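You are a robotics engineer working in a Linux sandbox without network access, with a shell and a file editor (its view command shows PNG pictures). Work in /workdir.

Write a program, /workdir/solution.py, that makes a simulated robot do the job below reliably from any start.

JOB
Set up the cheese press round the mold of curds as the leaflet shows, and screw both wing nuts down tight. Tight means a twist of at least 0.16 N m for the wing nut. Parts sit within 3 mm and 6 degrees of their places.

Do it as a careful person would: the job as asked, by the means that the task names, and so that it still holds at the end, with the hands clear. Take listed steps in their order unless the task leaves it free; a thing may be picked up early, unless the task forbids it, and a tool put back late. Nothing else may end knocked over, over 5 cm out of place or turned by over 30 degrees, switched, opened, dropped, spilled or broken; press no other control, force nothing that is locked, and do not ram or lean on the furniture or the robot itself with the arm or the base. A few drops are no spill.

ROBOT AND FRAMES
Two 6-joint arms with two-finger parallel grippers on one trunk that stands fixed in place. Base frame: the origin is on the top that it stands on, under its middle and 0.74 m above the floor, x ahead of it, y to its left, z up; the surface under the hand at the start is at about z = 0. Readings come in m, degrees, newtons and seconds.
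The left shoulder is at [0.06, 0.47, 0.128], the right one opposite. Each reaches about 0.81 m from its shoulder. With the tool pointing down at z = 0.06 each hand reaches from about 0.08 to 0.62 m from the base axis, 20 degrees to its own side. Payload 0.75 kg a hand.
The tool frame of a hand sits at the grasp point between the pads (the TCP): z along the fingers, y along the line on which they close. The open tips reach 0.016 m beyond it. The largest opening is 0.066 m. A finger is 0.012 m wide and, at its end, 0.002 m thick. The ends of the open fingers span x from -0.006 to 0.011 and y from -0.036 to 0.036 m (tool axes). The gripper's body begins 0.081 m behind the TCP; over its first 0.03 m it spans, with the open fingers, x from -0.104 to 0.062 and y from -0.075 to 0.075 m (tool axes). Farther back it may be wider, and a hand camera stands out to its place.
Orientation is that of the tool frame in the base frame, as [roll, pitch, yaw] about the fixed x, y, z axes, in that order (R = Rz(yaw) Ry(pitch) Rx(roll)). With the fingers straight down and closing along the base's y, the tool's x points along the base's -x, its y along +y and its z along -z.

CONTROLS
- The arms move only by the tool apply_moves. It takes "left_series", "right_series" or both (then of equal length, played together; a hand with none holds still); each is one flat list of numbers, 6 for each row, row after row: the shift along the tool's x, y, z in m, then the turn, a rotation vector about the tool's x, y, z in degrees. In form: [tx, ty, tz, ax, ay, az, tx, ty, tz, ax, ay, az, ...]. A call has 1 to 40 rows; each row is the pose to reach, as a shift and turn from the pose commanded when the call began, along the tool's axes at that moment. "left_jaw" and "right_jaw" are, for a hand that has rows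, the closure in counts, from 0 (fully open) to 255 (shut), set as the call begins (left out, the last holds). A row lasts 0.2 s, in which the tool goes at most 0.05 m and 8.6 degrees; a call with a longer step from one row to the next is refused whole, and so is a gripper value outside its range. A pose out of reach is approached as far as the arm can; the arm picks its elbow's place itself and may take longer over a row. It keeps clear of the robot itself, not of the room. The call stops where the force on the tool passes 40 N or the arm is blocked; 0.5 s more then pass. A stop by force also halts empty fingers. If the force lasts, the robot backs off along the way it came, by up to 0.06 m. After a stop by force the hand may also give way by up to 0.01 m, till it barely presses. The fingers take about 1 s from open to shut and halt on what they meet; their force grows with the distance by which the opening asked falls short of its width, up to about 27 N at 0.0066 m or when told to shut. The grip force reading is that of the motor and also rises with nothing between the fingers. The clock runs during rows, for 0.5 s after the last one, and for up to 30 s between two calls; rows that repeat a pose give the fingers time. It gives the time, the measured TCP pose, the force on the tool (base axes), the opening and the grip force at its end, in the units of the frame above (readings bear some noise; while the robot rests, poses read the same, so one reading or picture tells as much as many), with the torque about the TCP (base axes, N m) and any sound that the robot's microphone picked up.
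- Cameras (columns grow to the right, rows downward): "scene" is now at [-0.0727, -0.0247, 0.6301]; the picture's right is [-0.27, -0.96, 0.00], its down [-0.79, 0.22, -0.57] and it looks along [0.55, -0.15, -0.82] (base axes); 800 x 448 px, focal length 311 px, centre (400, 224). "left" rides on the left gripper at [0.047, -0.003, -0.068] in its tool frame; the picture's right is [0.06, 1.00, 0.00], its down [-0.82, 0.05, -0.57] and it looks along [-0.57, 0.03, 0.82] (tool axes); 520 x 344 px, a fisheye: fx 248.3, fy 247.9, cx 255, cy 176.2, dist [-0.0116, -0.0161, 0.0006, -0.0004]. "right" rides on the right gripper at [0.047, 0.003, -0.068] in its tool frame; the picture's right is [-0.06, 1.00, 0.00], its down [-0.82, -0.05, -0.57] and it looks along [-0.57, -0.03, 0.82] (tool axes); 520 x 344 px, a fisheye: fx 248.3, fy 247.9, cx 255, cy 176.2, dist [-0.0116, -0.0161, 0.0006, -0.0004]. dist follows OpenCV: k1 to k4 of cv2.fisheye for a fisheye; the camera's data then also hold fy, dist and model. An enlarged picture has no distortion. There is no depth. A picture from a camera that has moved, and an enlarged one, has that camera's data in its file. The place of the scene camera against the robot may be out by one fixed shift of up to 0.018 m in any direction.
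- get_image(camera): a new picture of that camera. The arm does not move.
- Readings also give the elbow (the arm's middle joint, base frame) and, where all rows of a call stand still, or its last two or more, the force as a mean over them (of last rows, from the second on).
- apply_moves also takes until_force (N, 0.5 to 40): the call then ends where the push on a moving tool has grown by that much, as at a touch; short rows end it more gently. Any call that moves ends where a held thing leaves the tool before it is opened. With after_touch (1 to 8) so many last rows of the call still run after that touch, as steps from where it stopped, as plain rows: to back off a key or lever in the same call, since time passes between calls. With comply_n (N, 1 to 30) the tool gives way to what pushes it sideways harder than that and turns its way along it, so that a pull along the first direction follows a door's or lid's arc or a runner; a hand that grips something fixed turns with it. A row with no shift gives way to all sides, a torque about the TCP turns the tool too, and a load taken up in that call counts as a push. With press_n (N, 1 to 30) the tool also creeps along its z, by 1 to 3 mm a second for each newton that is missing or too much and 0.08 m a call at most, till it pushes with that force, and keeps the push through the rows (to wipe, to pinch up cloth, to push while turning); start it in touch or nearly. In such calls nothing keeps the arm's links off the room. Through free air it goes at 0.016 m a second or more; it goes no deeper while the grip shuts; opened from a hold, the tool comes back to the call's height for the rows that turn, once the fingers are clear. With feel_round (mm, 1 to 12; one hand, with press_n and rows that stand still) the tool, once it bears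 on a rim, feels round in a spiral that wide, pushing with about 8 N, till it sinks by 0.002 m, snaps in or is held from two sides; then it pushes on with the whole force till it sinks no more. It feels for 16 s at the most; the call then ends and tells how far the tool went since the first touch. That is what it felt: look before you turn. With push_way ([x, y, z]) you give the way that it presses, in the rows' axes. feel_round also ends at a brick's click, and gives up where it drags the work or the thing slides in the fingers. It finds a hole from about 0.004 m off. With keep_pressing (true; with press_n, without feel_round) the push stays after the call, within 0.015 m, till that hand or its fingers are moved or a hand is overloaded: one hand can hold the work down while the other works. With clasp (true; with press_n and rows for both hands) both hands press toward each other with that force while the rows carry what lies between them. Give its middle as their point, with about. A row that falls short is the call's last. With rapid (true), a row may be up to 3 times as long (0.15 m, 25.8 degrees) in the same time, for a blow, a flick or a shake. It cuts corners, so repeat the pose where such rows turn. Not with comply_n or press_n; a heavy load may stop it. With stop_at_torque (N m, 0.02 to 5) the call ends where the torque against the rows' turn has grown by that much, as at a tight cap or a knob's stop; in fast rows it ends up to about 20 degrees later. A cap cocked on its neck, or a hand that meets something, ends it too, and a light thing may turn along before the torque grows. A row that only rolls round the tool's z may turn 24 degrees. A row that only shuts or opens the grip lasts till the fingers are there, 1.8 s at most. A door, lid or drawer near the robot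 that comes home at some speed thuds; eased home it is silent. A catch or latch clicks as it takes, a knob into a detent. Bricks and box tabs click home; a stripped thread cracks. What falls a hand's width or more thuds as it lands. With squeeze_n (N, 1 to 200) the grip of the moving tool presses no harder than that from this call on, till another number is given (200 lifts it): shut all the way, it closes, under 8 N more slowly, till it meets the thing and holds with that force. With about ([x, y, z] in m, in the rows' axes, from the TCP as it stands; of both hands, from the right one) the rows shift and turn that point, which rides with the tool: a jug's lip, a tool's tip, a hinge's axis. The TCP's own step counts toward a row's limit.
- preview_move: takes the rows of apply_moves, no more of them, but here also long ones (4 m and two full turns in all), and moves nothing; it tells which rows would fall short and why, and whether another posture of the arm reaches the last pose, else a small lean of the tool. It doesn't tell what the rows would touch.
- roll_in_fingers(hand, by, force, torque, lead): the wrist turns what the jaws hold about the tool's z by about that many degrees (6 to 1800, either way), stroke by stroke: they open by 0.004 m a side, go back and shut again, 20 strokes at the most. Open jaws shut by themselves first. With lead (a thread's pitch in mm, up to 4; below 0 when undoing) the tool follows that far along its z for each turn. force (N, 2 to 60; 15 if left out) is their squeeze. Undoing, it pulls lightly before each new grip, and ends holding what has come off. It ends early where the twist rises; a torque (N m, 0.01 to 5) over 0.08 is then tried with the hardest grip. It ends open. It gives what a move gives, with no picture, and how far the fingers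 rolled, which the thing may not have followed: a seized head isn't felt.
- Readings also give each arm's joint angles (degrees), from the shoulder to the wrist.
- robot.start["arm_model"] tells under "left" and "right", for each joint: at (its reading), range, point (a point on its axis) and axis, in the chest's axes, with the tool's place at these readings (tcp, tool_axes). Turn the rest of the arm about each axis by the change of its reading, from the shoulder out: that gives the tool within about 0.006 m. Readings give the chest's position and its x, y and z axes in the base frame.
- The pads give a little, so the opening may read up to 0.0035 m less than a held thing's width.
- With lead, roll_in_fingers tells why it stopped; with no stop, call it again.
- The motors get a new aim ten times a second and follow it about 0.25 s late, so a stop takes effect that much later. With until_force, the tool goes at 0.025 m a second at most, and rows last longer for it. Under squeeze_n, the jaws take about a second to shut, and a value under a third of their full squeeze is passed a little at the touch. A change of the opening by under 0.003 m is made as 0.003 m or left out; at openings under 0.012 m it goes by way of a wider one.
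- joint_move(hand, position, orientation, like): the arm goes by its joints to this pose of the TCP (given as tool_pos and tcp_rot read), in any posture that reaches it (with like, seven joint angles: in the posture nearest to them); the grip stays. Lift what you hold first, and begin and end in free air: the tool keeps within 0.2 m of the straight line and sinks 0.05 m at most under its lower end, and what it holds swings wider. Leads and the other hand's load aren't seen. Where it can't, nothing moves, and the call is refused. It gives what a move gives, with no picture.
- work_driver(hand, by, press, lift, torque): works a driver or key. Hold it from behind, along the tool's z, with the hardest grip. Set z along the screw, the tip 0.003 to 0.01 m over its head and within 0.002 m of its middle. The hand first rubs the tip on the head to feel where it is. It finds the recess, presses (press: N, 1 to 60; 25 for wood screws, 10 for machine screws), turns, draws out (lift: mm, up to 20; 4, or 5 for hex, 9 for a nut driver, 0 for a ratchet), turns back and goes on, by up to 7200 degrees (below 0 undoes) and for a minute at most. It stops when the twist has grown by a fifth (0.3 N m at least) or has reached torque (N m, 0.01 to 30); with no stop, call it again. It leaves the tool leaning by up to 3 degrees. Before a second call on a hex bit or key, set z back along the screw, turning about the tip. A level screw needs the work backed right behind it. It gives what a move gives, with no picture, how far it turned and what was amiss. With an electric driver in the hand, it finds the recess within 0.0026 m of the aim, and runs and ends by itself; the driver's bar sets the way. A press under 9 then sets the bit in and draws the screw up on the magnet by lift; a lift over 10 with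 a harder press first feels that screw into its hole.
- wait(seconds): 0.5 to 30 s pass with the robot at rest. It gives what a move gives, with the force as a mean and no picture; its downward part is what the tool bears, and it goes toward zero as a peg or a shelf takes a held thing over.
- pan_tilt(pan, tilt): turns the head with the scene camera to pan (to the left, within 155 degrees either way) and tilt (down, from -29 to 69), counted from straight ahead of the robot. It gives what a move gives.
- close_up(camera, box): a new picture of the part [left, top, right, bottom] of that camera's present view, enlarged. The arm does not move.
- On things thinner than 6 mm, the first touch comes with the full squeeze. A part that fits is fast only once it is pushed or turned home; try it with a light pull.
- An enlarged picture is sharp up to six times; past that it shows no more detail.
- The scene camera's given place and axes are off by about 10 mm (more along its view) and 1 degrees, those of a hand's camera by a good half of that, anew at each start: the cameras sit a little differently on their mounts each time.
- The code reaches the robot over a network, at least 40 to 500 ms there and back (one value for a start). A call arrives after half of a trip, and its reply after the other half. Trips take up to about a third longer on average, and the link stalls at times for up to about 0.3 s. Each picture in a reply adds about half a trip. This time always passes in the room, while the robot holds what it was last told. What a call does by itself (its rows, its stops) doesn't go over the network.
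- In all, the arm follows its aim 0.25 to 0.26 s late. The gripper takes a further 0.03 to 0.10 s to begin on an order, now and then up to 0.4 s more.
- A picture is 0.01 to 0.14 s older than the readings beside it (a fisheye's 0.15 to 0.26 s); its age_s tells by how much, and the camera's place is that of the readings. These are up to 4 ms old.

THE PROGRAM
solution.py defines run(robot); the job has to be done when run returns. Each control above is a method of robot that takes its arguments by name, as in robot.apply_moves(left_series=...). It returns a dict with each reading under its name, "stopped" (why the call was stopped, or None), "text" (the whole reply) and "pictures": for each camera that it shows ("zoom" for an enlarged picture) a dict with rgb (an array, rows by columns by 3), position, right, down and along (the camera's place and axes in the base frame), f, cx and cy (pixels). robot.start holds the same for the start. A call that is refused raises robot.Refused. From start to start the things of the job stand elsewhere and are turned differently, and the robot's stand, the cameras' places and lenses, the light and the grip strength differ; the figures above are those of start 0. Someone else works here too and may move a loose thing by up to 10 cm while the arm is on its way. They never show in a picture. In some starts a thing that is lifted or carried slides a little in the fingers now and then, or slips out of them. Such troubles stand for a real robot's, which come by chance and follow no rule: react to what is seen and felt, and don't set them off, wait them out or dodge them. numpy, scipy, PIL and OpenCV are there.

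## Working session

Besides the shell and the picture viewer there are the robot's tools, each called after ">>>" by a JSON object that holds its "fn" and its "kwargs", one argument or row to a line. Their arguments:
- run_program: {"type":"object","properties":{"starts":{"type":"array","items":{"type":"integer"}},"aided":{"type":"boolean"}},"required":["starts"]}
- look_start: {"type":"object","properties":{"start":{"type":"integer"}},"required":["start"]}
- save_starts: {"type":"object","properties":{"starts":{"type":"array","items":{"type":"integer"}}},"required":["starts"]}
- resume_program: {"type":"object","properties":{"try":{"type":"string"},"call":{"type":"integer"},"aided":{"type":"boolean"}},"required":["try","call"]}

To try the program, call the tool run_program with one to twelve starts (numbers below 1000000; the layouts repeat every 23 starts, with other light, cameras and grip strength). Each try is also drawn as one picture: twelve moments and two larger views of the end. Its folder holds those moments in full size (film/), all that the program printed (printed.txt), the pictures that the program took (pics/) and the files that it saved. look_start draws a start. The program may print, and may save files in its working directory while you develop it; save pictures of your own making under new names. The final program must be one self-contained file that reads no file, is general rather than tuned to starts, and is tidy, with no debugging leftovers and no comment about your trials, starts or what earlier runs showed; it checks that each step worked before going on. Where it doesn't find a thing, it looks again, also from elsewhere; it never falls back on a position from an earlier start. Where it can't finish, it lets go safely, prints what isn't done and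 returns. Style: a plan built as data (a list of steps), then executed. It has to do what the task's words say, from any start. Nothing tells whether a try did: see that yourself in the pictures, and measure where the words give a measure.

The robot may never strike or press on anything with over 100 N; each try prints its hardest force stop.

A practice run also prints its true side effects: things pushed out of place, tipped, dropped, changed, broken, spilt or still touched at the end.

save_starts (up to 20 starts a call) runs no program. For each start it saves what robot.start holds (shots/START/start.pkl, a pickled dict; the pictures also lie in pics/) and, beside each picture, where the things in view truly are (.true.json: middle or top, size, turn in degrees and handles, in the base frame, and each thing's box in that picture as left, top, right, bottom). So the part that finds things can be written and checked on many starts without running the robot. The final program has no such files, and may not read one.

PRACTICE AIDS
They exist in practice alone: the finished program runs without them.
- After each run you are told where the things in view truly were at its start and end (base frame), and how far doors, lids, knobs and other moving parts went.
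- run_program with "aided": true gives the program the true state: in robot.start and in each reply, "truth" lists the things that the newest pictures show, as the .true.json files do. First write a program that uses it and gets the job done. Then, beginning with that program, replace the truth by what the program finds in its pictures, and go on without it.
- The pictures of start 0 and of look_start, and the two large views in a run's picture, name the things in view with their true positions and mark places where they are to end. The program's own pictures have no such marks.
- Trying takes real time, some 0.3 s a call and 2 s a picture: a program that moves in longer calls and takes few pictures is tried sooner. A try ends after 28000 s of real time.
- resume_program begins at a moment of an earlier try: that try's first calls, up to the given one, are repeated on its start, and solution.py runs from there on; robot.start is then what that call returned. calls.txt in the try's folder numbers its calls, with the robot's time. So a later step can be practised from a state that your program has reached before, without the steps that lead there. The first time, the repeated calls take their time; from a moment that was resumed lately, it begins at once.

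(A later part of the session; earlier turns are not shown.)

```bash
cd /workdir; cat src/i_handle.py
```

```text
# ---------------------------------------------------------------- choosing grips

STANDOFF = 0.04
STEEPEST = 60 * DEG
FINGER_TIPS = np.array([[0, 0, TIP]])

# A place has: the poses in which a part may rest there, the rise above them from which it comes down, the
# height of the mouth of its guide, how much higher or lower it may come to rest, and whether it screws on.
Place = collections.namedtuple('Place', 'poses rise mouth give threaded', defaults=(0.025, 0.0, 0.0, False))
Move = collections.namedtuple('Move', 'cost arm grip body goal place')


def strain(arm, tools, rise):
    """The cost of tool poses that are come to from a rise above: it grows with the lean and near the limits."""
    leeway = np.minimum(arm.leeway(arm.solve(tools)), arm.leeway(arm.solve(shift(z=rise) @ tools)))
    lean = np.arccos(np.clip(-tools[..., 2, 2], -1, 1))
    cost = (lean / (40 * DEG)) ** 2 + np.maximum(1 - leeway / (20 * DEG), 0) ** 2
    return np.where((leeway > 5 * DEG) & (lean < STEEPEST), cost, np.inf)


def alike(tools, other):
    """Which tool poses come to the same place from nearly the same side as another."""
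    return ((np.linalg.norm(tools[:, :3, 3] - other[:3, 3], axis=1) < 0.012)
            & ((tools[:, :3, :3] * other[:3, :3]).sum((1, 2)) > 1 + 2 * np.cos(10 * DEG)))


def crowding(bench, arm, grip, body, tools, rise):
    """The cost of having the open hand near other things than a body, at tool poses and on the way down to them."""
    under = floors(bench.boards)
    obstacles = [thing for thing in bench.obstacles(body) if thing not in under]
    balls = hand_balls(grip.opening)
    balls[:, 3] += 4 * MM * (balls[:, 3] > 0)
    q = arm.solve(shift(z=np.array([0, 0.1, 0.3, 0.6, 1]) * rise)[:, None] @ tools)
    below, beside = clearance(arm, q[0], balls, under) + grip.sink, clearance(arm, q, balls, obstacles).min(0)
    cost = np.exp(-below / (1.5 * MM)) + 4 * np.exp(-beside / (4 * MM))
    return np.where((below > 0.8 * MM) & (beside > 1.5 * MM), cost, np.inf)


def add_crowding(bench, arm, grip, body, poses, rise, strains):
    """The whole cost of a grip on a part in those of some poses that may be the best; the others cost endlessly much."""
    costs, order = np.full(len(poses), np.inf), np.argsort(strains)[:np.isfinite(strains).sum()]
    for batch in np.array_split(order, 1 + len(order) // 40):
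        if strains[batch[0]] + 0.2 > costs.min():
            break
        costs[batch] = strains[batch] + crowding(bench, arm, grip, body, poses[batch] @ grip.T, rise)
    return costs


def best_move(bench, grips, body, place):
    """The arm and the grip that best take a part to one of the poses of a place, or None."""
    if not len(place.poses):
        return None
    ends = [(body.T @ np.array(kind_of(body).symmetries), STANDOFF), (np.array(place.poses), place.rise)]
    options, best = [], Move(np.inf, *[None] * 5)
    for grip, arm in itertools.product(grips, bench.arms):
        if all((poses[:, 2] @ grip.T[:, 2]).min() < -np.cos(STEEPEST) for poses, _ in ends):
            a, b = (strain(arm, poses @ grip.T, rise) for poses, rise in ends)
            a = a + 1.5 * sum(alike(ends[0][0] @ grip.T, failed) for failed in bench.failed_grips)
            b = b + 4 * (ends[1][0][:, 2, 1] * ends[1][0][:, 2, 2]) ** 2
            options.append((grip.cost + a.min() + b.min(), arm, grip, a, b))
    for least, arm, grip, a, b in sorted(options, key=lambda option: option[0]):
        if least + 0.4 >= best.cost:
            break
        a = add_crowding(bench, arm, grip, body, *ends[0], a)
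        if grip.cost + a.min() + b.min() + 0.2 >= best.cost:
            continue
        b = add_crowding(bench, arm, grip, body, *ends[1], b)
        starts, stops = (np.nan_to_num(arm.solve(poses @ grip.T)) for poses, _ in ends)
        total = (grip.cost + a[:, None] + b + 0.1 * np.linalg.norm(starts[:, None] - stops, axis=-1)
                 + 0.03 * np.linalg.norm(starts - arm.q, axis=-1)[:, None])
        i, j = np.unravel_index(total.argmin(), total.shape)
        if total[i, j] < best.cost:
            best = Move(total[i, j], arm, grip, body.at(ends[0][0][i]), ends[1][0][j], place)
    return best if best.arm else None


# ---------------------------------------------------------------- taking and putting

def check_load(bench, arm):
    """Measures how the load sits in the fingers."""
    if abs(arm.gap - arm.move.grip.width + 1.5 * MM) > 4.5 * MM:
        raise Setback('the part has slipped')
    tool, others, body = arm.T, bench.things(), arm.carried()[0]
    views = [arm.look(surroundings(body, 0.015))]
    if body.half.max() > 0.1:
        views.append(bench.look(surroundings(body, 0.015), [fingers(arm.gap).at(tool), HAND.at(tool)]))
    support, body = best_fit(body, views, np.array(kind_of(body).play), others, tool)
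    if support < 0.35:
        raise Setback('the part is not seen in the fingers')
    arm.load = body.at(inverse(tool) @ body.T)


def check_unmoved(bench, arm, body, guess):
    """Makes sure that a part still lies where it was measured."""
    view, others = arm.look(surroundings(body, 0.01)), bench.things(guess)
    seen = fitted(body, [view], [2, 2, 1, 3, 3, 3], (3, 2, 1), others)
    if edge_support(seen, [view], others) < 0.35 or np.linalg.norm(seen.centre - body.centre) > 3 * MM:
        raise Setback('the part has been moved')


def steady(arm):
    """A test that tool poses keep the mold, if that is the load, within a small tilt of how it is now."""
    up = arm.T[2, :3]
    return (lambda tools: tools[..., 2, :3] @ up > np.cos(14 * DEG)) if arm.load.solids is MOLD.solids else None


def lift(bench, arm):
    """Raises the load straight up till it is free of whatever guides it."""
    load, around = arm.carried()[0], np.concatenate([thing.skin(0.01) for thing in bench.things()])
    free = (rise for rise in np.arange(STANDOFF, 0.16, 0.01) if load.distance(around - rise * UP).min() > 7 * MM)
    slide(arm, shift(z=next(free, STANDOFF)) @ arm.T, 6 * MM)


def take(bench, move, guess):
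    """Grips a part that has been measured and lifts it."""
    arm, grip, body = move.arm, move.grip, move.body
    tool = body.T @ grip.T
    bench.park(but=arm)
    bench.failed_grips.append(tool)
    arm.set_gap(grip.opening)
    bench.travel(arm, arm.solve(shift(z=STANDOFF) @ tool))
    for height, tolerance in ((STANDOFF, 2 * MM), (0, 1.2 * MM)):
        align(arm, shift(z=height) @ tool, FINGER_TIPS, tolerance)
        check_unmoved(bench, arm, body, guess)
    if grip.sink:
        slide(arm, shift(z=-grip.sink) @ tool, free=False)
    arm.set_gap(0)
    if abs(arm.gap - grip.width + 1.5 * MM) > 4.5 * MM:
        arm.set_gap(grip.opening)
        raise Setback('the fingers missed the part')
    bench.forget(guess)
    arm.load, arm.move = body.at(inverse(arm.T) @ body.T), move
    lift(bench, arm)
    check_load(bench, arm)
    bench.failed_grips.pop()


def press_on(arm, start, way, goal):
    """Moves up or down (way is 1 or -1) over a tool pose till the tool is at the height goal or is held back."""
    target = shift(z=arm.T[2, 3] - start[2, 3]) @ start
    while way * (goal - arm.T[2, 3]) > 0.5 * MM:
        lag = way * (target[2, 3] - arm.T[2, 3])
        if lag > 9 * MM or (lag > 4 * MM and -way * arm.force[2] > 8):
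            return False
        target = shift(z=way * 3 * MM) @ target
        stopped = arm.send(arm.solve(np.array([target] * 2)), free=False)
        if stopped:
            raise Setback(f'the {arm.side} arm was stopped: {stopped}')
    return True


def lower(arm, start, level):
    """Lowers the load till it rests on something or is at a level. Returns how far above that it is."""
    press_on(arm, start, -1, arm.T[2, 3] - arm.carried()[0].T[2, 3] + level)
    return arm.carried()[0].T[2, 3] - level


def held_fast(arm):
    """Tries the load with a light pull."""
    return not press_on(arm, arm.T, 1, arm.T[2, 3] + 3.5 * MM)


def start_thread(arm):
    """Turns the nut in the fingers onto its rod. Returns whether the thread has taken it."""
    before = arm.q
    arm.roll(np.pi, 12 * DEG, stop_at_torque=0.15)
    if held_fast(arm):
        return True
    slide(arm, shift(z=10 * MM) @ arm.T)
    arm.roll(before[5] - arm.q[5])
    return False


def let_go(bench, arm, rise):
    """Opens the fingers, notes where the part was left and lifts the hand clear."""
    arm.send(arm.q[None], free=False)
    bench.loose[name_of(arm.load)].insert(0, arm.carried()[0])
    arm.set_gap(arm.move.grip.opening)
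    arm.load = None
    slide(arm, shift(z=max(rise, STANDOFF)) @ arm.T)


def insert(bench, move):
    """Carries the load over its goal and lowers it there."""
    arm, place = move.arm, move.place

    def tool(height):
        return shift(z=height) @ move.goal @ inverse(arm.load.T)

    bench.travel(arm, arm.solve(tool(place.rise)), 0.012, steady(arm))
    for attempt in range(6):
        align(arm, tool(place.rise), arm.load.leads, 2.5 * MM)
        check_load(bench, arm)
        start = shift(*bench.chance.normal(0, 0.25 * MM * attempt, 2)) @ tool(place.mouth + 4 * MM)
        align(arm, start, arm.load.leads, 0.8 * MM)
        left = lower(arm, start, move.goal[2, 3] - place.give) - 2 * place.give
        if left < max(place.mouth / 2, 4 * MM) and (not place.threaded or start_thread(arm)):
            return
    raise Setback('the part does not go into its place')


def put_back(bench, arm):
    """Sets the load down where it was taken from, unless it has fallen or a thread holds it."""
    def tool(height):
        return shift(z=height) @ arm.move.body.T @ inverse(arm.load.T)

    to_goal = np.linalg.norm((arm.carried()[0].T - arm.move.goal)[:3, 3])
    if not arm.grips:
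        if to_goal < arm.move.place.rise + 0.01:
            bench.loose[name_of(arm.load)].insert(0, arm.load.at(arm.move.goal))
        arm.load = None
        return
    if not (arm.move.place.threaded and to_goal < 6 * MM and held_fast(arm)):
        lift(bench, arm)
        bench.travel(arm, arm.solve(tool(STANDOFF)), 0.012, steady(arm))
        align(arm, tool(STANDOFF), arm.load.leads, 2 * MM)
        lower(arm, tool(STANDOFF), arm.move.body.T[2, 3] - 5 * MM)
    let_go(bench, arm, STANDOFF)
```

```bash
cd /workdir; cat src/k_plan.py
```

```text
# ---------------------------------------------------------------- mounting a part

SPOTS = [(0.14, 0.0)] + [(x, y * side) for side in (-1, 1) for x, y in (
    (0.14, 0.04), (0.14, 0.08), (0.15, 0.13), (0.27, 0.27), (0.38, 0.3), (0.3, 0.37), (0.37, 0.41))]


def seat(bench, step):
    """The place where a step's part is to rest."""
    base = bench.mounted[step.base] if step.base else BOARD.at(bench.press)
    threaded = step.kind == 'nut'
    level = ROD_TOP if threaded else base.T[2, 3] + step.rest
    middle = base.T if step.rod is None else bench.press @ shift(y=step.rod * ROD_SIDE)
    mouth = base.T[2, 3] + step.mouth if step.rod is None else ROD_TOP
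    highest = max(base.skin(0.02)[:, 2].max(), mouth)
    poses = shift(*middle[:2, 3], level) @ turn('z', heading(bench.press) + np.pi / 2) @ np.array(
        TWO_WAYS if step.kind == 'bar' else ROUND)
    if threaded:
        wrist = bench.arms[step.rod < 0].solve(poses @ KINDS['nut'].grips[0].T)[:, 5]
        poses = poses[np.abs(wrist + 90 * DEG) < 45 * DEG]
    return Place(poses, highest - level + 0.015, mouth - level, step.give, threaded)


def seated(body, place):
    """Whether an upright body rests in a place."""
    misses = np.array([body.at(T).leads for T in place.poses]) - body.leads
    return (tilt(body.T) < 4.5 * DEG and np.abs(misses[0, :, 2].mean()) < place.give + 2.5 * MM
            and np.linalg.norm(misses[..., :2], axis=-1).max(-1).min() < 2.2 * MM)


def serves(arm, T):
    """Whether an arm reaches a pose from straight above."""
    return np.isfinite(strain(arm, T @ np.array(turns([180], 90)), STANDOFF).min())


def rests(bench, body, attitudes, spots):
    """Poses in which a part may be laid down at those of some spots that are level and free."""
    others = [STAND, *(thing for thing in bench.things(body) if thing.solids is not BOARD.solids)]
    size, poses = np.linalg.norm(body.half), []
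    laid = [T @ shift(*-body.middle) for T in attitudes]
    laid = [shift(z=-body.at(T).skin(2 * MM)[:, 2].min()) @ T for T in laid]
    for spot in np.array(spots):
        levels = {bench.level(spot + (size + 8 * MM) * T[:2, 0]) for T in turns([0], 45)}
        middle = np.array([*spot, max(levels)])
        if len(levels) == 1 and min(other.distance(middle[None], 0.2)[0] for other in others) > size + 0.01:
            poses += [shift(*middle) @ T for T in laid]
    return np.array(poses).reshape(-1, 4, 4)


def toward_arm(bench, poses):
    """Those of some lying poses whose top points to the shoulder of an arm that reaches them."""
    chosen = np.zeros(len(poses), bool)
    for arm in bench.arms:
        ways = (arm.shoulder - poses)[:, :2, 3]
        chosen |= ((unit(ways) * poses[:, :2, 2]).sum(1) > np.cos(25 * DEG)) & (np.linalg.norm(ways, axis=1) < 0.5)
    return poses[chosen]


def next_move(bench, body, place):
    """The move that brings a part to its place, or else stands it up within reach of that, or lays it better."""
    kind, grips = kind_of(body), kind_of(body).turning or kind_of(body).grips
    arms = [arm for arm in bench.arms if serves(arm, shift(z=0.01) @ place.poses[0])] or bench.arms
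    handy = [spot for spot in SPOTS if any(serves(arm, shift(*spot)) for arm in arms)]
    move = best_move(bench, kind.grips, body, place)
    move = move or best_move(bench, grips, body, Place(rests(bench, body, turns(kind.settling, 15), handy)))
    if kind.turning and (not move or (move.place is not place and move.cost > 6)):
        lying = toward_arm(bench, rests(bench, body, turns([90], 15), SPOTS))
        move = best_move(bench, grips, body, Place(lying)) or move
    if not move:
        raise Setback('no grip is free')
    return move


def mount(bench, step):
    """Puts a part in its place, and makes sure that it rests there."""
    for _ in range(6):
        body = bench.locate(step.kind)
        place = seat(bench, step)
        if seated(body, place):
            bench.mounted[step.name] = squared(body, body.T[2, 3] if place.give else place.poses[0, 2, 3])
            bench.forget(body)
            return
        move = next_move(bench, body, place)
        take(bench, move, body)
        insert(bench, move)
        let_go(bench, move.arm, move.place.rise)
    raise Setback('the part does not stay in its place')


# ---------------------------------------------------------------- screwing the nuts down

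PITCH = 1.25 * MM
HUB = KINDS['nut'].grips[0]._replace(opening=56 * MM)
LAST_ROLL = 170 * DEG
# The twist (N m) that the wrist has to read: the 0.16 asked, with ample room for the friction of its joint.
TIGHT = 0.4


def over_hub(arm, nut):
    """The tool pose on a nut's hub, across its wings, from which the wrist has half a turn to go."""
    tools = nut.T @ np.array(TWO_WAYS) @ HUB.T
    return tools[np.abs(arm.solve(tools)[:, 5] + 80 * DEG).argmin()]


def find_nut(bench, arm, name):
    """Measures where a nut on its rod stands under the open hand, and how it is turned."""
    nut = bench.mounted[name]
    view = arm.look(surroundings(nut, 0.015))
    for spread in (14, 45):
        support, seen = best_fit(nut, [view], np.array([1.5, 1.5, 0.5, 0.2, 0.2, spread]), bench.things(nut), nut.T)
        if support > 0.5:
            bench.mounted[name] = squared(seen, nut.T[2, 3])
            return over_hub(arm, bench.mounted[name])
    raise Setback(f'the {name} is not seen on its rod')


def reach_nut(bench, arm, name):
    """Brings the open hand down round a nut on its rod."""
    bench.park(but=arm)
    arm.set_gap(HUB.opening)
    bench.travel(arm, arm.solve(shift(z=STANDOFF) @ over_hub(arm, bench.mounted[name])))
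    tool = find_nut(bench, arm, name)
    arm.roll(arm.solve(tool)[5] - arm.q[5])
    align(arm, shift(z=STANDOFF) @ tool, FINGER_TIPS, 2 * MM)
    slide(arm, tool)


def half_turn(bench, arm, name, step):
    """Takes a nut by its hub and gives it half a turn, in steps. Returns the twist at which it halted, if it did."""
    back = arm.solve(over_hub(arm, bench.mounted[name]))[5] - arm.q[5]
    if abs(back) > 10 * DEG:
        arm.roll(back)
    align(arm, find_nut(bench, arm, name), FINGER_TIPS, 1.0 * MM)
    arm.set_gap(0)
    if abs(arm.gap - HUB.width + 1.5 * MM) > 3 * MM:
        raise Setback(f'the fingers missed the {name}')
    nut, before, twist = bench.mounted[name], arm.q[5], 0.0
    if arm.roll(min(np.pi, LAST_ROLL - before), step, stop_at_torque=0.18):
        last = min(arm.q[5] + 45 * DEG, LAST_ROLL)
        while twist < TIGHT and arm.q[5] < last and not arm.roll(2.5 * DEG):
            twist = arm.twist
    turned = arm.q[5] - before
    bench.mounted[name] = nut.at(nut.T @ shift(z=-PITCH * turned / (2 * np.pi)) @ turn('z', -turned))
    arm.send(arm.q[None], free=False)
    arm.set_gap(HUB.opening)
    return twist


def screw(bench, step):
    """Turns a nut down till it is a gap above its collar or, with no gap, till it is tight on it."""
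    arm, collar = bench.arms[step.rod < 0], bench.mounted[step.collar]

    def gap():
        return bench.mounted[step.nut].T[2, 3] - collar.T[2, 3] - 2 * collar.middle[2]

    reach_nut(bench, arm, step.nut)
    for _ in range(30):
        twist = half_turn(bench, arm, step.nut, 22 * DEG if gap() > 1.5 * MM else 8 * DEG)
        if twist > TIGHT or gap() < (step.gap or -3 * MM):
            break
    slide(arm, shift(z=STANDOFF) @ arm.T)
    if not step.gap:
        nut = bench.inspect(bench.mounted[step.nut])
        if nut:
            bench.mounted[step.nut] = squared(nut, nut.T[2, 3])
        if not nut or twist < TIGHT or abs(gap()) > 2.5 * MM:
            raise Setback(f'the {step.nut} is not tight on its collar')
        print(f'The {step.nut} bore a twist of {twist:.2f} N m.')


# ---------------------------------------------------------------- the job

Mount = collections.namedtuple('Mount', 'name kind base rest mouth rod give', defaults=(None, None, 0.0))
Screw = collections.namedtuple('Screw', 'name nut collar rod gap')
Look = collections.namedtuple('Look', 'name method')
ACTIONS = {Look: lambda bench, step: step.method(bench), Mount: mount, Screw: screw}
PLAN = [
    Look('calibrating the arms', Bench.calibrate),
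    Look('finding the parts', Bench.survey),
    Mount('drip pan', 'pan', None, SLAB[2], SLAB[2] + 14 * MM),
    Mount('mold', 'mold', 'drip pan', 4 * MM, 10 * MM),
    Mount('follower', 'follower', 'mold', 52 * MM, 85 * MM, give=10 * MM),
    Mount('pusher', 'pusher', 'follower', 10 * MM, 32 * MM),
    Mount('cross bar', 'bar', 'pusher', 50 * MM, rod=0),
    Mount('right collar', 'collar', 'cross bar', 20 * MM, rod=-1),
    Mount('left collar', 'collar', 'cross bar', 20 * MM, rod=1),
    Mount('right wing nut', 'nut', 'right collar', None, rod=-1, give=5 * MM),
    Mount('left wing nut', 'nut', 'left collar', None, rod=1, give=5 * MM),
    Screw('running the left wing nut down', 'left wing nut', 'left collar', 1, 1.2 * MM),
    Screw('tightening the right wing nut', 'right wing nut', 'right collar', -1, None),
    Screw('tightening the left wing nut', 'left wing nut', 'left collar', 1, None),
]
TRIES = 8


def clear_hands(bench):
    """Sets down what the hands hold and raises them well above everything."""
    for arm in bench.arms:
        if arm.load:
            put_back(bench, arm)
        elif arm.grips:
            arm.set_gap(arm.gap + 14 * MM)
        raised = (shift(z=rise) @ arm.T for rise in np.arange(0.26 - arm.T[2, 3], 0.01, -0.02))
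        T = next((T for T in raised if arm.leeway(arm.solve(T)) > 2 * DEG), None)
        if T is not None:
            slide(arm, T)


def recover(bench):
    """Frees the hands after a setback and looks at everything anew."""
    clear_hands(bench)
    if bench.boards:
        bench.survey()


def finish(bench):
    clear_hands(bench)
    bench.park()


def persist(bench, name, action):
    """Tries an action again and again till it works. Returns whether it did."""
    for attempt in range(TRIES):
        try:
            if attempt:
                recover(bench)
            action()
            return True
        except (Setback, bench.robot.Refused) as setback:
            print(f'Setback with {name}: {setback}')
    return False


def run(robot):
    bench, steps = Bench(robot), list(PLAN)
    while steps and persist(bench, steps[0].name, lambda: ACTIONS[type(steps[0])](bench, steps[0])):
        steps.pop(0)
    persist(bench, 'clearing the hands', lambda: finish(bench))
    print('Not done: ' + ', '.join(step.name for step in steps) if steps else 'The press is set up and tight.')
```

```bash
cd /workdir; for f in build aid trace off data ed t21 t33 t35; do echo "#### $f"; cat dev/$f.py; done
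```

```text
#### build
import sys,glob
def source(): return ''.join(open(f).read() for f in sorted(glob.glob('/workdir/src/*.py')))
if __name__=='__main__':
    s=source()
    if len(sys.argv)>1:
        s=s.replace('def run(robot)','def main(robot)')+open('/workdir/dev/rec.py').read()
        for f in sys.argv[1:]:
            if ':' in f:
                import pickle,base64
                run,name=f.split(':'); st=pickle.load(open(f'/workdir/runs/{run}/states.pkl','rb'))[name]; print('resume at call',pickle.loads(st)['calls'])
                s+=f'\nSTATE={base64.b64encode(st)!r}\nFROM={name!r}\n'
            elif f!='rec': s+='\n'+open(f).read()
    open('/workdir/solution.py','w').write(s); compile(s,'solution.py','exec'); print(len(s.splitlines()),'lines')
#### aid
U6=np.array([MM]*3+[DEG]*3)
def truth_of(b,r=None):
    r=r or b.robot.get_image(camera='scene')
    return r['truth']
def frame_of(b):
    cy=round(b.press[1,3]/0.05)*0.05
    return b.press@shift(-0.305,-cy)
def keep(views,name='views.pkl'):
    pickle.dump([(tag,dict(rgb=v.raw,f=v.f,cx=v.centre[0]+.5,cy=v.centre[1]+.5),v.T,hand) for tag,v,hand in views],open(name,'wb'))
_vi=View.__init__
def _init(s,p,T,*a): _vi(s,p,T,*a); s.raw=np.asarray(p['rgb'],np.uint8)
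View.__init__=_init
#### trace

# ---- dev tracing
import os
_T=dict(n=0,views=[],b=None,F=None)
def _calls(): return len(_T['b'].robot.log)-1 if _T['b'] else 0
def _say(*a): print(f'[{_calls()}]',*a,flush=True)
def _kind(body): return next((k for k,v in KINDS.items() if v.shape.solids is body.solids),'?')
def _truth(body):
    for n,k,r in _T['b'].robot.log[::-1][:3]:
        if r.get('truth'):
            c=[carry(_T.setdefault('F0',frame_of(_T['b'])),t['centre'])-body.centre for t in r['truth'] if _kind(body) in t['name']]
            if c: return 'err '+str(-min(c,key=np.linalg.norm)/MM)
    return ''
def _pic(tag,view,bodies,others=()):
    im=view.raw.copy()
    for b,col in [(b,(0,255,0)) for b in bodies]:
        P,_=b.outline(view.eye,7/view.scale(b.centre),[o for o in (*others,*view.screens) if o.solids is not b.solids])
        for u in view.project(P):
            if abs(u).max()<5000: cv2.circle(im,tuple(np.round(u*16).astype(int).tolist()),14,col,-1,cv2.LINE_AA,4)
    _T['n']+=1; cv2.imwrite(f"v{_T['n']:03d}_{_calls()}_{tag}.jpg",im[...,::-1])
def _pk(b): return (_kind(b) if _kind(b)!='?' else next((k for k in('PRESS','BOARD','PEGS','HAND') if globals()[k].solids is b.solids),'fingers'),b.T,b.half)
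def _keep(tag,views,body,others,**k):
    _T['views'].append(dict(tag=tag,call=_calls(),body=_pk(body),others=[_pk(o) for o in others],truth=_T['b'].robot.log[-1][2].get('truth'),F=frame_of(_T['b']),
        views=[(dict(jpg=cv2.imencode('.jpg',v.raw,[1,97])[1],f=v.f,cx=v.centre[0]+.5,cy=v.centre[1]+.5),v.T,[_pk(o) for o in v.screens],v.white) for v in views],**k))
def _wrap(holder,name):
    def deco(f):
        old=holder[name] if isinstance(holder,dict) else getattr(holder,name)
        new=lambda *a,**k:f(old,*a,**k)
        holder.__setitem__(name,new) if isinstance(holder,dict) else setattr(holder,name,new)
    return deco
G=globals()
@_wrap(Bench,'__init__')
def _(old,s,r):
    _T['b']=s; old(s,r)
    if 'STATE' in G:
        restored(r,s)
        while PLAN[0].name!=FROM: PLAN.pop(0)
    if 'LAST' in G:
        while PLAN[-1].name!=LAST: PLAN.pop()
@_wrap(Arm,'look')
def _(old,s,p): _T['arm']=s; _T['view']=old(s,p); return _T['view']
@_wrap(Setback,'__init__')
def _(old,s,*a): old(s,*a); _say('SETBACK',*a,[f.name for f in traceback.extract_stack()[-9:-2] if f.name not in('_','<lambda>')])
@_wrap(Bench,'find_loose')
def _(old,s,names,views):
    t=_time.process_time(); r=old(s,names,views); _say('found',len(views),'views',round(_time.process_time()-t),'s',{k:[(b.centre/MM).round().astype(int).tolist() for b in v] for k,v in s.loose.items() if v and k in names})
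    if _T.setdefault('sv',0) or len(views)>2:
        for v in views: _pic('survey',v,sum(s.loose.values(),[]))
    _T['sv']+=1
@_wrap(Bench,'follow_press')
def _(old,s):
    p=s.press; _T.setdefault('F0',frame_of(s)); old(s)
    if p is not s.press: _say('PRESS MOVED',difference(s.press,p)/UNITS)
@_wrap(G,'adjust_arm')
def _(old,arm,press,sights):
    r=old(arm,press,sights)
    if len(sights)>=9: _say('calib',arm.side,len(sights),f'{r:.2f}',arm.offsets/DEG)
    return r
@_wrap(G,'recognised')
def _(old,kind,views,guess,others):
    s,b=old(kind,views,guess,others); _say(' seen',_kind(b),f'{s:.2f}',b.centre/MM,f'tilt {tilt(b.T)/DEG:.1f} roll {np.arcsin(b.T[2,0])/DEG:.0f}',_truth(b))
    for v in views: _pic('seen_'+_kind(b),v,[b],others)
    _keep('seen',views,guess,others,result=b.T); return s,b
@_wrap(G,'best_fit')
def _(old,body,views,spread,others,P):
    s,b=old(body,views,spread,others,P)
    if spread[0]==3.5: return s,b
    if _T['arm'].load or s<0.6: _say('  held',_kind(b),f'{s:.2f}',(difference(inverse(P)@b.T@inverse(body.T)@P,np.eye(4))/UNITS).round(1),f'gap {_T["arm"].gap/MM:.1f}',_truth(b))
    for view in views: _pic('held_'+_kind(b),view,[b],others)
    _keep('held',views,body,others,result=b.T,tool=P,held=True); return s,b
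@_wrap(G,'check_unmoved')
def _(old,bench,arm,body,guess):
    try: old(bench,arm,body,guess)
    except Setback: _pic('moved_'+_kind(body),_T['view'],[body],bench.things(guess)); _say('  ',_truth(body)); raise
    finally: _keep('unmoved',[_T['view']],body,bench.things(guess),tool=arm.T)
@_wrap(G,'best_move')
def _(old,bench,grips,body,place):
    t=_time.process_time(); m=old(bench,grips,body,place); t=round(_time.process_time()-t,1)
    if not m: _say(' no move',t); return m
    ln=lambda T:round(np.arccos(-T[2,2])/DEG)
    _say(' move',m.arm.side,f'cost {m.cost:.2f} width {m.grip.width/MM:.0f} open {m.grip.opening/MM:.0f} gripcost {m.grip.cost} lean',ln(m.body.T@m.grip.T),ln(m.goal@m.grip.T),'to',m.goal[:3,3]/MM,round(tilt(m.goal)/DEG),t,'s'); return m
@_wrap(G,'lower')
def _(old,arm,start,level,*a):
    p=(arm.T@arm.load.T)[:3,3]; h=old(arm,start,level,*a); _say('  lowered',(p/MM).round(1),'->',((arm.T@arm.load.T)[:3,3]/MM).round(1),f'left {h/MM:.1f}',arm.readings[arm.side+'_ft_force'],_truth(arm.carried()[0])); return h
@_wrap(G,'start_thread')
def _(old,arm):
    z=arm.T[2,3]; r=old(arm); _say('  thread',r,f'dz {(arm.T[2,3]-z)/MM:.1f}',arm.force,f'gap {arm.gap/MM:.1f}',_truth(arm.carried()[0])); return r
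@_wrap(G,'half_turn')
def _(old,bench,arm,name,*a):
    c=_calls(); r=old(bench,arm,name,*a); L=[x[2] for x in bench.robot.log[c:] if 'stop_at_torque' in x[1]][-1]
    if L['stopped'] or np.linalg.norm(L[arm.side+'_ft_force'])>12: _say('  turn',arm.side,f'twist {r:.2f} z {bench.mounted[name].T[2,3]/MM:.1f} calls {_calls()-c}',L[arm.side+'_ft_force'],_truth(bench.mounted[name]),(L['stopped'] or '')[:60])
    return r
@_wrap(G,'align')
def _(old,arm,T,points,tol,*a):
    c=_calls(); r=old(arm,T,points,tol,*a)
    if _calls()-c>5: _say('  align',_calls()-c,'calls',(difference(arm.T,T)/UNITS).round(1))
    return r
def checkpoint(bench,name):
    _say('STEP',name,'t',max(a.readings['clock'] for a in bench.arms))
    def arm(a):
        d={k:v for k,v in a.__dict__.items() if k not in('robot','readings','given','friction','load','lens','move')}
        d['lens']={**a.lens,'rgb':a.lens['rgb'].shape}
        return d,copy.deepcopy(a.friction.__dict__),(a.given.shoulder,a.given.links),a.load and _pk(a.load)
    o=bench.overview
    if not o: return
    rest={k:v for k,v in bench.__dict__.items() if k not in('mistaken','robot','arms','overview','boards','loose','mounted')}
    _T.setdefault('states',{})[name]=pickle.dumps(dict(calls=_calls()+_T.get('before',0),rest=rest,over=(o.T,o.f,o.centre,o.size,o.white),boards=[_pk(b) for b in bench.boards],
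        loose={k:[b.T for b in v] for k,v in bench.loose.items()},mounted={k:_pk(b) for k,b in bench.mounted.items()},arms=[arm(a) for a in bench.arms]))
def _unpk(p): return (KINDS[p[0]].shape if p[0] in KINDS else G[p[0]]).at(p[1])
def restored(robot,b):
    import base64
    S=pickle.loads(base64.b64decode(STATE));  b.mistaken=[]; b.__dict__.update(S['rest']); r=robot.wait(seconds=0.5); _T['before']=S['calls']
    o=b.overview=View.__new__(View); o.T,o.f,o.centre,o.size,o.white=S['over']; o.screens=()
    b.boards=[_unpk(p) for p in S['boards']]; b.loose={k:[KINDS[k].shape.at(T) for T in v] for k,v in S['loose'].items()}; b.mounted={k:_unpk(p) for k,p in S['mounted'].items()}; b.arms=[]
    for d,f,g,l in S['arms']:
        a=Arm.__new__(Arm); a.__dict__.update(d); a.robot,a.readings,a.given,a.friction,a.load=robot,r,Linkage(*g),Friction(),l and _unpk(l)
        a.move=None; a.friction.__dict__.update(f); a.lens['rgb']=np.zeros(a.lens['rgb']); b.arms.append(a)
    return b
@_wrap(G,'persist')
def _(old,bench,name,action):
    checkpoint(bench,name); return old(bench,name,action)
@_wrap(Rec,'save')
def _(old,s):
    old(s); pickle.dump(_T['views'],open('views.pkl','wb')); pickle.dump(_T.get('states'),open('states.pkl','wb')); print('cpu',round(_time.process_time()))
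#### off
from data import *
def restore(run,name,n=None):
    S=pickle.loads(pickle.load(open(f'/workdir/runs/{run}/states.pkl','rb'))[name]); f=Fake(n or int(run.split('start')[1])%23%20)
    b=Bench(f); b.__dict__.update(S['rest']); b.failed_grips=[]
    b.boards=[unpk(p) for p in S['boards']]; b.loose={k:[KINDS[k].shape.at(T) for T in v] for k,v in S['loose'].items()}; b.mounted={k:unpk(p) for k,p in S['mounted'].items()}
    for a,(d,fr,g,l) in zip(b.arms,S['arms']): a.__dict__.update({k:v for k,v in d.items() if k!='lens'})
    return b
def case(run,name,call):
    b=restore(run,name); r=[r for r in records(run) if r['tag']=='seen' and r['call']==call][0]; k=r['body'][0]
    body=upright(KINDS[k].shape.at(r['result'])); b.loose[k]=[body]+[x for x in b.loose[k] if np.linalg.norm(x.centre-body.centre)>.03 and x.centre[0]<.5]
    return b,body,seat(b,[s for s in PLAN if s.name==name][0])
ln=lambda T:round(np.arccos(-T[2,2])/DEG)
def show(m,place): return f"{m.arm.side[0].upper()} lean {ln(m.body.T@m.grip.T)}/{ln(m.goal@m.grip.T)} w{m.grip.width/MM:.0f} open {m.grip.opening/MM:.0f} gc {m.grip.cost:.1f} cost {m.cost:.1f} "+('PLACE' if m.place is place else f'@{(m.goal[:2,3]/MM).round()} tilt {tilt(m.goal)/DEG:.0f}')
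#### data
from lib import *
def load(n):
    V=pickle.load(open(f'/workdir/runs/{"012" if n<10 else "013"}_start{n}/views.pkl','rb'))
    _,tr,F,press=V[0][0]
    return dict(truth=tr,F=F,press=press,over=View(V[0][1],V[0][2]),left=View(V[1][1],V[1][2]),right=View(V[2][1],V[2][2]),parts=[(v[0][1],v[0][2],View(v[1],v[2])) for v in V[3:]])
def u8(v): return np.clip(v.rgb,0,255).astype(np.uint8)
B={'pan':PAN,'mold':MOLD,'follower':FOLLOWER,'pusher':PUSHER,'bar':BAR,'collar':COLLAR,'nut':NUT}
def tkind(t): return [k for k in B if k in t['name']][0]
def true_body(t,F,sg=1):
    b=B[tkind(t)]
    R=turn('z',t['yaw']*DEG)@turn('x',sg*t['tilt']*DEG)
    return b.at(F@pose(position=t['centre'])@R@pose(position=-b.middle))
def unpk(p):
    k,T,half=p
    if k in KINDS: return KINDS[k].shape.at(T)
    if k!='fingers': return globals()[k].at(T)
    return fingers(max(2*(half[1]-.03),0)).at(T)
def unview(v):
    p,T,sc,*w=v; p=dict(p); p['rgb']=cv2.imdecode(p['jpg'],1); return View(p,T,w[0] if w else None,[unpk(s) for s in sc])
def records(run): return pickle.load(open(f'/workdir/runs/{run}/views.pkl','rb'))
def truth_near(r,name,centre):
    c=[t for t in r['truth'] or [] if name in t['name']]
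    return min(c,key=lambda t:np.linalg.norm(carry(r['F'],t['centre'])-centre)) if c else None
#### ed
def sub(f,a,b):
    f='/workdir/'+(f if '/' in f else [g for g in __import__('glob').glob('src/*.py',root_dir='/workdir') if g[4:].startswith(f)][0])
    s=open(f).read(); assert s.count(a)==1,(f,s.count(a),a); open(f,'w').write(s.replace(a,b))
def between(f,a,b,new):
    f='/workdir/'+(f if '/' in f else [g for g in __import__('glob').glob('src/*.py',root_dir='/workdir') if g[4:].startswith(f)][0])
    s=open(f).read(); i=s.index(a); j=s.index(b,i+1) if b else len(s); open(f,'w').write(s[:i]+new+s[j:])
#### t21
# offline planning test: which moves would be made
from t24 import *
import os
def surveyed(n):
    b,d=bench_for(n); f=f'/tmp/sv{n}.pkl'
    if not os.path.exists(f):
        b.survey(); pickle.dump(([x.T for x in b.boards],{k:[x.T for x in v] for k,v in b.loose.items()}),open(f,'wb'))
    Bs,L=pickle.load(open(f,'rb')); b.boards=[s.at(T) for s,T in zip((BOARD,BOARD,PEGS),Bs)]; b.loose={k:[KINDS[k].shape.at(T) for T in v] for k,v in L.items()}
    for a in b.arms: a.shoulder=d['F']@a.shoulder
    for k in ('collar','nut','pusher'):
        C=[(t,carry(d['F'],t['centre'])) for t in d['truth'] if k in t['name'] and 'press' not in t['name']]; new=[]
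        for t,c in C:
            near=[x for x in b.loose[k] if np.linalg.norm(x.centre-c)<.025]; body=near[0] if near else KINDS[k].shape
            ax=unit(body.T[:3,2]*[1,1,0]+1e-6); tl=t['tilt']*DEG
            T=facing(c,ax*np.sin(tl)+UP*np.cos(tl),np.cross(ax,UP)) if tl>.1 else shift(*c)@turn('z',heading(body.T))
            if k=='nut' and 85<t['tilt']<95: T=T@turn('z',20*DEG*(t['foot_top_z'][1]-t['foot_top_z'][0]>.03))
            body=body.at(T@shift(*-body.middle)); v=min(d['parts'],key=lambda p:np.linalg.norm(p[1]-c))[2]
            if tl>.1 or k=='nut':
                S=[body.at(shift(*c)@turn('z',y*DEG)@shift(*-c)@body.T@turn('z',r*DEG)) for y in (-20,0,20) for r in ((-40,-20,0,20) if k=='nut' else (0,))]
                if k=='collar': S=[body.at(shift(*c)@turn('z',y*DEG)@shift(*-c)@body.T) for y in range(0,360,20)]
                S=[fitted(s,[v],[.7,.7,.3,4,4,4],(2,1,1)) for s in S]
                body=max(S,key=lambda s:edge_support(s,[v])+min(0,*(o.distance(s.skin(.003)).min()+.0005 for o in floors(b.boards)))/.02)
            new.append(body)
        b.loose[k]=new
    return b,d
if __name__=='__main__':
  for n in map(int,sys.argv[1:]):
    b,d=surveyed(n); out=[]; t0=time.time()
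    ln=lambda T:round(np.arccos(-T[2,2])/DEG)
    for st in PLAN[2:11]:
        body=b.loose[st.kind][0]; s=st.kind[:3]+':'; place=seat(b,st)
        for i in range(4):
            try: m=next_move(b,body,place)
            except Setback: s+='FAIL'; break
            s+=f"{m.arm.side[0].upper()}{ln(m.body.T@m.grip.T)}/{ln(m.goal@m.grip.T)}{'h' if abs(m.grip.width-.013)<1e-4 else 's' if m.grip.sink else ''}({m.grip.cost:.1f},{m.cost:.1f})"
            b.forget(body); body=body.at(m.goal); tl=tilt(m.goal)/DEG
            if m.place is place: break
            if tl<45: body=squared(body,b.level(body.centre))
            elif st.kind=='nut': body=body.at(body.T@turn('z',20*DEG))
            s+='@%d,%d'%tuple(body.centre[:2]*100)+f't{tl:.0f} '
            b.loose[st.kind].insert(0,body)
        b.forget(body); b.mounted[st.name]=body.at(place.poses[0])
        if st.kind=='nut' or 'FAIL' in s or '@' in s: out.append(s)
    print(n,' | '.join(out),round(time.time()-t0),'s',flush=True)
#### t33
from t21 import *
ln=lambda T:round(np.arccos(-T[2,2])/DEG)
def nm(o): return next((k for k in('STAND','LEAFLET','PRESS','BOARD','PEGS','TABLE',*[x.upper() for x in KINDS]) if globals()[k].solids is o.solids))
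ims=[]
for n in map(int,sys.argv[1:]):
    b,d=surveyed(n); body=b.loose['nut'][1]
    for st in PLAN[2:10]:
        x=b.loose[st.kind][0]; place=seat(b,st); b.forget(x); b.mounted[st.name]=x.at(place.poses[0])
    k=kind_of(body); arm=b.arms[1]; fl=floors(b.boards); obs=[t for t in b.obstacles(body) if t not in fl]
    print(n,body.centre/MM,round(tilt(body.T)/DEG),'roll',round(np.arcsin(body.T[2,0])/DEG),'top az',round(np.arctan2(body.T[1,2],body.T[0,2])/DEG))
    ims.append(draw(min(d['parts'],key=lambda p:np.linalg.norm(p[1]-body.centre))[2],[body]+b.boards,sp=8))
    for w in (13,42,41):
        out=[]
        for g in k.turning:
            if abs(g.width/MM-w)>.1: continue
            tools=body.T@np.array(k.symmetries)@g.T; s=strain(arm,tools,STANDOFF); ok=(tools[:,2,2]<-.5)&np.isfinite(arm.solve(tools)).all(1)
            if not ok.any(): continue
            tools=tools[ok]; balls=hand_balls(g.opening); balls[:,3]+=4*MM*(balls[:,3]>0)
            q=np.nan_to_num(arm.solve(shift(z=np.array([0,.1,.3,.6,1])*STANDOFF)[:,None]@tools))
            be=clearance(arm,q[0],balls,fl)+g.sink; bs=np.array([clearance(arm,q,balls,[o]).min(0) for o in obs])
            for i in range(len(tools)): out.append((min(be[i]/MM,bs[:,i].min()/MM,arm.leeway(q[0,i])/DEG-4),f'below {be[i]/MM:.1f} beside {bs[:,i].min()/MM:.1f} {nm(obs[bs[:,i].argmin()])} lean {ln(tools[i])} open {g.opening/MM:.0f} gc {g.cost:.1f} strain {s[ok][i]:.1f} q {(q[0,i]/DEG).round()}'))
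        out.sort(reverse=True)
        for o in out[:2]: print('  ',w,o[1])
mont(ims,'/tmp/m.png',3,500)
#### t35
from lib import *
S=pickle.load(open('/tmp/S.pkl','rb')); arm=Bench(Fake(4)).arms[1]
B={g:hand_balls(g) for g in(.056,.036,.02)}
P=[(carry(s[1],B[s[0]][:,:3])-[.06,-.47,0],B[s[0]][:,3]) for s in S]
def cl(x):
    out=[];w=[]
    for p,r in P:
        d=np.linalg.norm(np.stack([np.maximum(p[:,0]-x[0],0),np.maximum(abs(p[:,1])-x[1],0),np.maximum(p[:,2]-x[2],0)+np.maximum(x[4]-p[:,2],0)],1),axis=1)-x[3]-r
        out.append(d.min()); w.append(d.argmin())
    return np.array(out),np.array(w)
f=least_squares(lambda x:cl(x)[0],[.034,.025,.055,.085,.03],loss='soft_l1',f_scale=.003); print(f.x.round(4),np.percentile(f.fun/MM,[0,5,25,50,75,95,100]))
w=cl(f.x)[1]; z=np.array([s[3] for s in S]); ln=np.array([np.arccos(-s[1][2,2]) for s in S])
for name,m in (('palm',w<len(PALM)),('fing',w>=len(PALM)),('low',z<.03),('high',z>.03),('low,r<.14',(z<.03)&(np.array([s[2] for s in S])<.14))): print(name,m.sum(),np.percentile(f.fun[m]/MM,[0,5,25,50,75,95,100]))
```

View /workdir/start0/pics/000_scene.png

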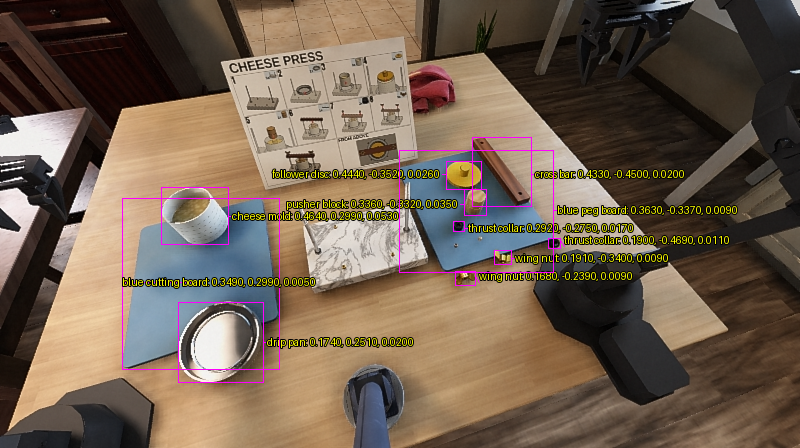

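```bash
cd /workdir; cat dev/lib.py dev/t24.py dev/e10.py dev/t34.py dev/t36.py dev/rec.py
```

```text
import sys,pickle,json,glob,time
sys.path.insert(0,'/workdir/dev')
import build
exec(compile(build.source(),'/workdir/dev/_src.py','exec'))
open('/workdir/dev/_src.py','w').write(build.source())
from PIL import Image
from mont import mont
np.set_printoptions(precision=2,suppress=True,linewidth=170)
U6=np.array([MM]*3+[DEG]*3)
class Fake:
    """kinematic stand-in"""
    class Refused(Exception): pass
    def __init__(s,n):
        s.start=pickle.load(open(f'/workdir/shots/{n}/start.pkl','rb')); s.r=dict(s.start); s.calls=0
    def apply_moves(s,**k):
        s.calls+=1
        for h in('left','right'):
            if h+'_series' in k:
                r=np.array(k[h+'_series'][-6:]); R=Rotation.from_euler('xyz',s.r[h+'_tcp_rot'],degrees=True)
                s.r[h+'_tool_pos']=s.r[h+'_tool_pos']+R.apply(r[:3]); s.r[h+'_tcp_rot']=(R*Rotation.from_rotvec(r[3:],degrees=True)).as_euler('xyz',degrees=True)
        return dict(s.r)
def pic(f):
    p=json.load(open(f[:-4]+'.json')); p['rgb']=np.array(Image.open(f).convert('RGB')); return p
def draw(view,bodies,others=(),k=1,col=(0,255,0),sp=3):
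    im=cv2.resize(np.clip(view.rgb,0,255).astype(np.uint8),None,fx=k,fy=k,interpolation=cv2.INTER_CUBIC)
    for b in bodies:
        P,_=b.outline(view.eye,sp/view.scale(b.centre),[o for o in others if o is not b])
        for u in (view.project(P)+0.5)*k-0.5:
            if abs(u).max()<5000: cv2.circle(im,tuple(np.round(u*16).astype(int).tolist()),10,col,-1,cv2.LINE_AA,4)
    return im
# offline survey test
from data import *
from t16 import white_of
def bench_for(n):
    d=load(n); b=Bench(Fake(n)); b.press=d['press']; w=white_of(d); b.park=lambda *a,**k:None
    for k in('over','left','right'): d[k].white=w
    b.overview=d['over']
    b.look=lambda P: d['over'] if abs(P[:,1].mean())<.15 else d['left' if P[:,1].mean()>0 else 'right']
    return b,d
if __name__=='__main__':
  for n in map(int,sys.argv[1:]):
    b,d=bench_for(n); t0=time.time(); p=b.press; b.survey(); out=[]
    for k,v in b.loose.items():
        C=[carry(d['F'],t['centre']) for t in d['truth'] if k in t['name'] and 'press' not in t['name']]
        out.append(k+':'+','.join(f'{min(np.linalg.norm((x.centre-c)[:2]) for c in C)/MM:.0f}' for x in v))
    print(n,' '.join(out),(difference(b.press,p)/UNITS).round(1) if p is not b.press else '',round(time.time()-t0),flush=True)

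def main(robot):
    import re
    b=Bench(robot); arm=b.arms[1]; seen={}; rng=np.random.default_rng(0); out=[]
    arm.limits[2]=(24*DEG,176*DEG)
    follow(arm,arm.solve(shift(.3,-.38,.15)@turn('y',np.pi)))
    for gap in (.056,.036,.02):
        arm.set_gap(gap)
        for i in range(220):
            az=rng.uniform(-20,80)*DEG; R=turn('z',az+rng.normal(0,1.2))@turn('y',np.pi+rng.uniform(0,45*DEG))@turn('z',rng.uniform(-np.pi,np.pi)); z=rng.uniform(.012,.03) if i%3 else rng.uniform(.03,.14)
            at=lambda r:shift(.06+r*np.cos(az),-.47+r*np.sin(az),z)@R
            qs=arm.solve(np.array([at(r) for r in np.linspace(.27,.08,20)]))
            if not np.isfinite(qs).all() or np.abs(qs[:,[3,5]]).max()>170*DEG or qs[:,4].min()<12*DEG or qs[:,4].max()>124*DEG: continue
            path=np.concatenate([joint_line(arm,arm.q,qs[0],.1,30*DEG),qs[-1:]])
            steps=inverse(arm.given.forward(arm.q+arm.friction.lead))@arm.given.forward(path)
            t=robot.preview_move(right_series=(difference(steps,np.eye(4))/([1]*3+[DEG]*3)).ravel().tolist())['text']
            out.append((gap,az,R,z,len(path),t))
    pickle.dump(out,open('prev.pkl','wb'))
    follow(arm,arm.solve(shift(.22,-.47,.06)@turn('y',np.pi)))
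    try: slide(arm,shift(.16,-.47,.06)@turn('y',np.pi))
    finally: print(arm.readings['text'],arm.readings['stopped'])
from lib import *
import re
D=pickle.load(open('/workdir/runs/027_start4/prev.pkl','rb')); arm=Bench(Fake(4)).arms[1]
S=[]
for gap,az,R,z,n,t in D:
    m=re.search(r'\(row (\d+): ([^;]*); short by ([\d.]+) m and ([\d.]+) deg',t)
    if not m: r=.08
    elif int(m[1])!=n or 'body' not in m[2]: continue
    else: r=.08+float(m[3])
    if m and float(m[4])>1: continue
    S.append((gap,shift(.06+r*np.cos(az),-.47+r*np.sin(az),z)@R,r,z,bool(m)))
print(len(D),len(S),sum(s[4] for s in S))
S=[s for s in S if s[4]]
T=np.array([s[1] for s in S]); q=arm.solve(T); print('elbow',np.percentile(q[:,2]/DEG,[0,10,50,90,100])); print('r',np.percentile([s[2] for s in S],[0,10,50,90,100]))
B={g:hand_balls(g) for g in(.056,.036,.02)}
P=[(carry(s[1],B[s[0]][:,:3]),B[s[0]][:,3]) for s in S]
c=np.array([np.min(STAND.distance(p,.2)-r) for p,r in P]); print('old',np.percentile(c/MM,[0,5,25,50,75,95,100]))
RZ=[(np.hypot(p[:,0]-.06,p[:,1]+.47),p[:,2],r) for p,r in P]
def cl(x,parts=False):
    out=[]
    for rr,z,r in RZ:
        d=[outside(rr-x[2*i],z-x[2*i+1])-r for i in range(len(x)//2)]
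        out.append(np.min(d))
    return np.array(out)
for x0 in ([.11,.03,.08,.1],[.11,.03,.085,.09,.06,.2],[.12,.02,.1,.06,.08,.1,.05,.2]):
    f=least_squares(lambda x:cl(x[:-1])-x[-1]*.1,x0+[0.],loss='soft_l1',f_scale=.003); print(f.x.round(3),np.percentile(f.fun/MM,[0,5,25,50,75,95,100]))
pickle.dump(S,open('/tmp/S.pkl','wb'))
import matplotlib; 
from lib import *
S=pickle.load(open('/tmp/S.pkl','rb')); arm=Bench(Fake(4)).arms[1]
B={g:hand_balls(g) for g in(.056,.036,.02)}
im=np.full((700,1400,3),255,np.uint8)
for g,T,r,z,_ in S:
    p=carry(T,B[g][:,:3]); rr=np.hypot(p[:,0]-.06,p[:,1]+.47); d=np.hypot(rr,p[:,2]-.04)-B[g][:,3]; i=d.argmin(); az=np.arctan2(T[1,3]+.47,T[0,3]-.06)
    col=(255,0,0) if i<len(PALM) else {.056:(0,150,0),.036:(0,0,255),.02:(0,0,0)}[g]
    cv2.circle(im,(int(200+az/DEG*6),int(700-(d[i]-.07)*7000)),3,col,-1)
    cv2.circle(im,(int(720+(rr[i]-B[g][i,3])*3500),int(680-p[i,2]*3500)),3,col,-1)
Image.fromarray(im).save('/tmp/m.png')


# ---- dev recorder
import pickle, time as _time, traceback
class Rec:
    def __init__(s, robot):
        s._r = robot; s.start = robot.start; s.Refused = robot.Refused; s.log = [('start', {}, robot.start)]
    def __getattr__(s, name):
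        def f(**kw):
            try:
                r = getattr(s._r, name)(**kw)
            except s.Refused as e:
                s.log.append((name, kw, {'refused': str(e)})); raise
            s.log.append((name, kw, r)); return r
        return f
    def save(s):
        out = []
        for n, k, r in s.log:
            r = dict(r)
            r['pictures'] = {c: {**p, 'rgb': cv2.imencode('.jpg', np.asarray(p['rgb']), [1, 96])[1] if False else None} for c, p in r.get('pictures', {}).items()}
            out.append((n, k, r))
        pickle.dump(out, open('log.pkl', 'wb'))
def run(robot):
    np.set_printoptions(precision=2, suppress=True, linewidth=170)
    rec = Rec(robot)
    try:
        main(rec)
    except Exception:
        print(traceback.format_exc())
    finally:
        rec.save()
```

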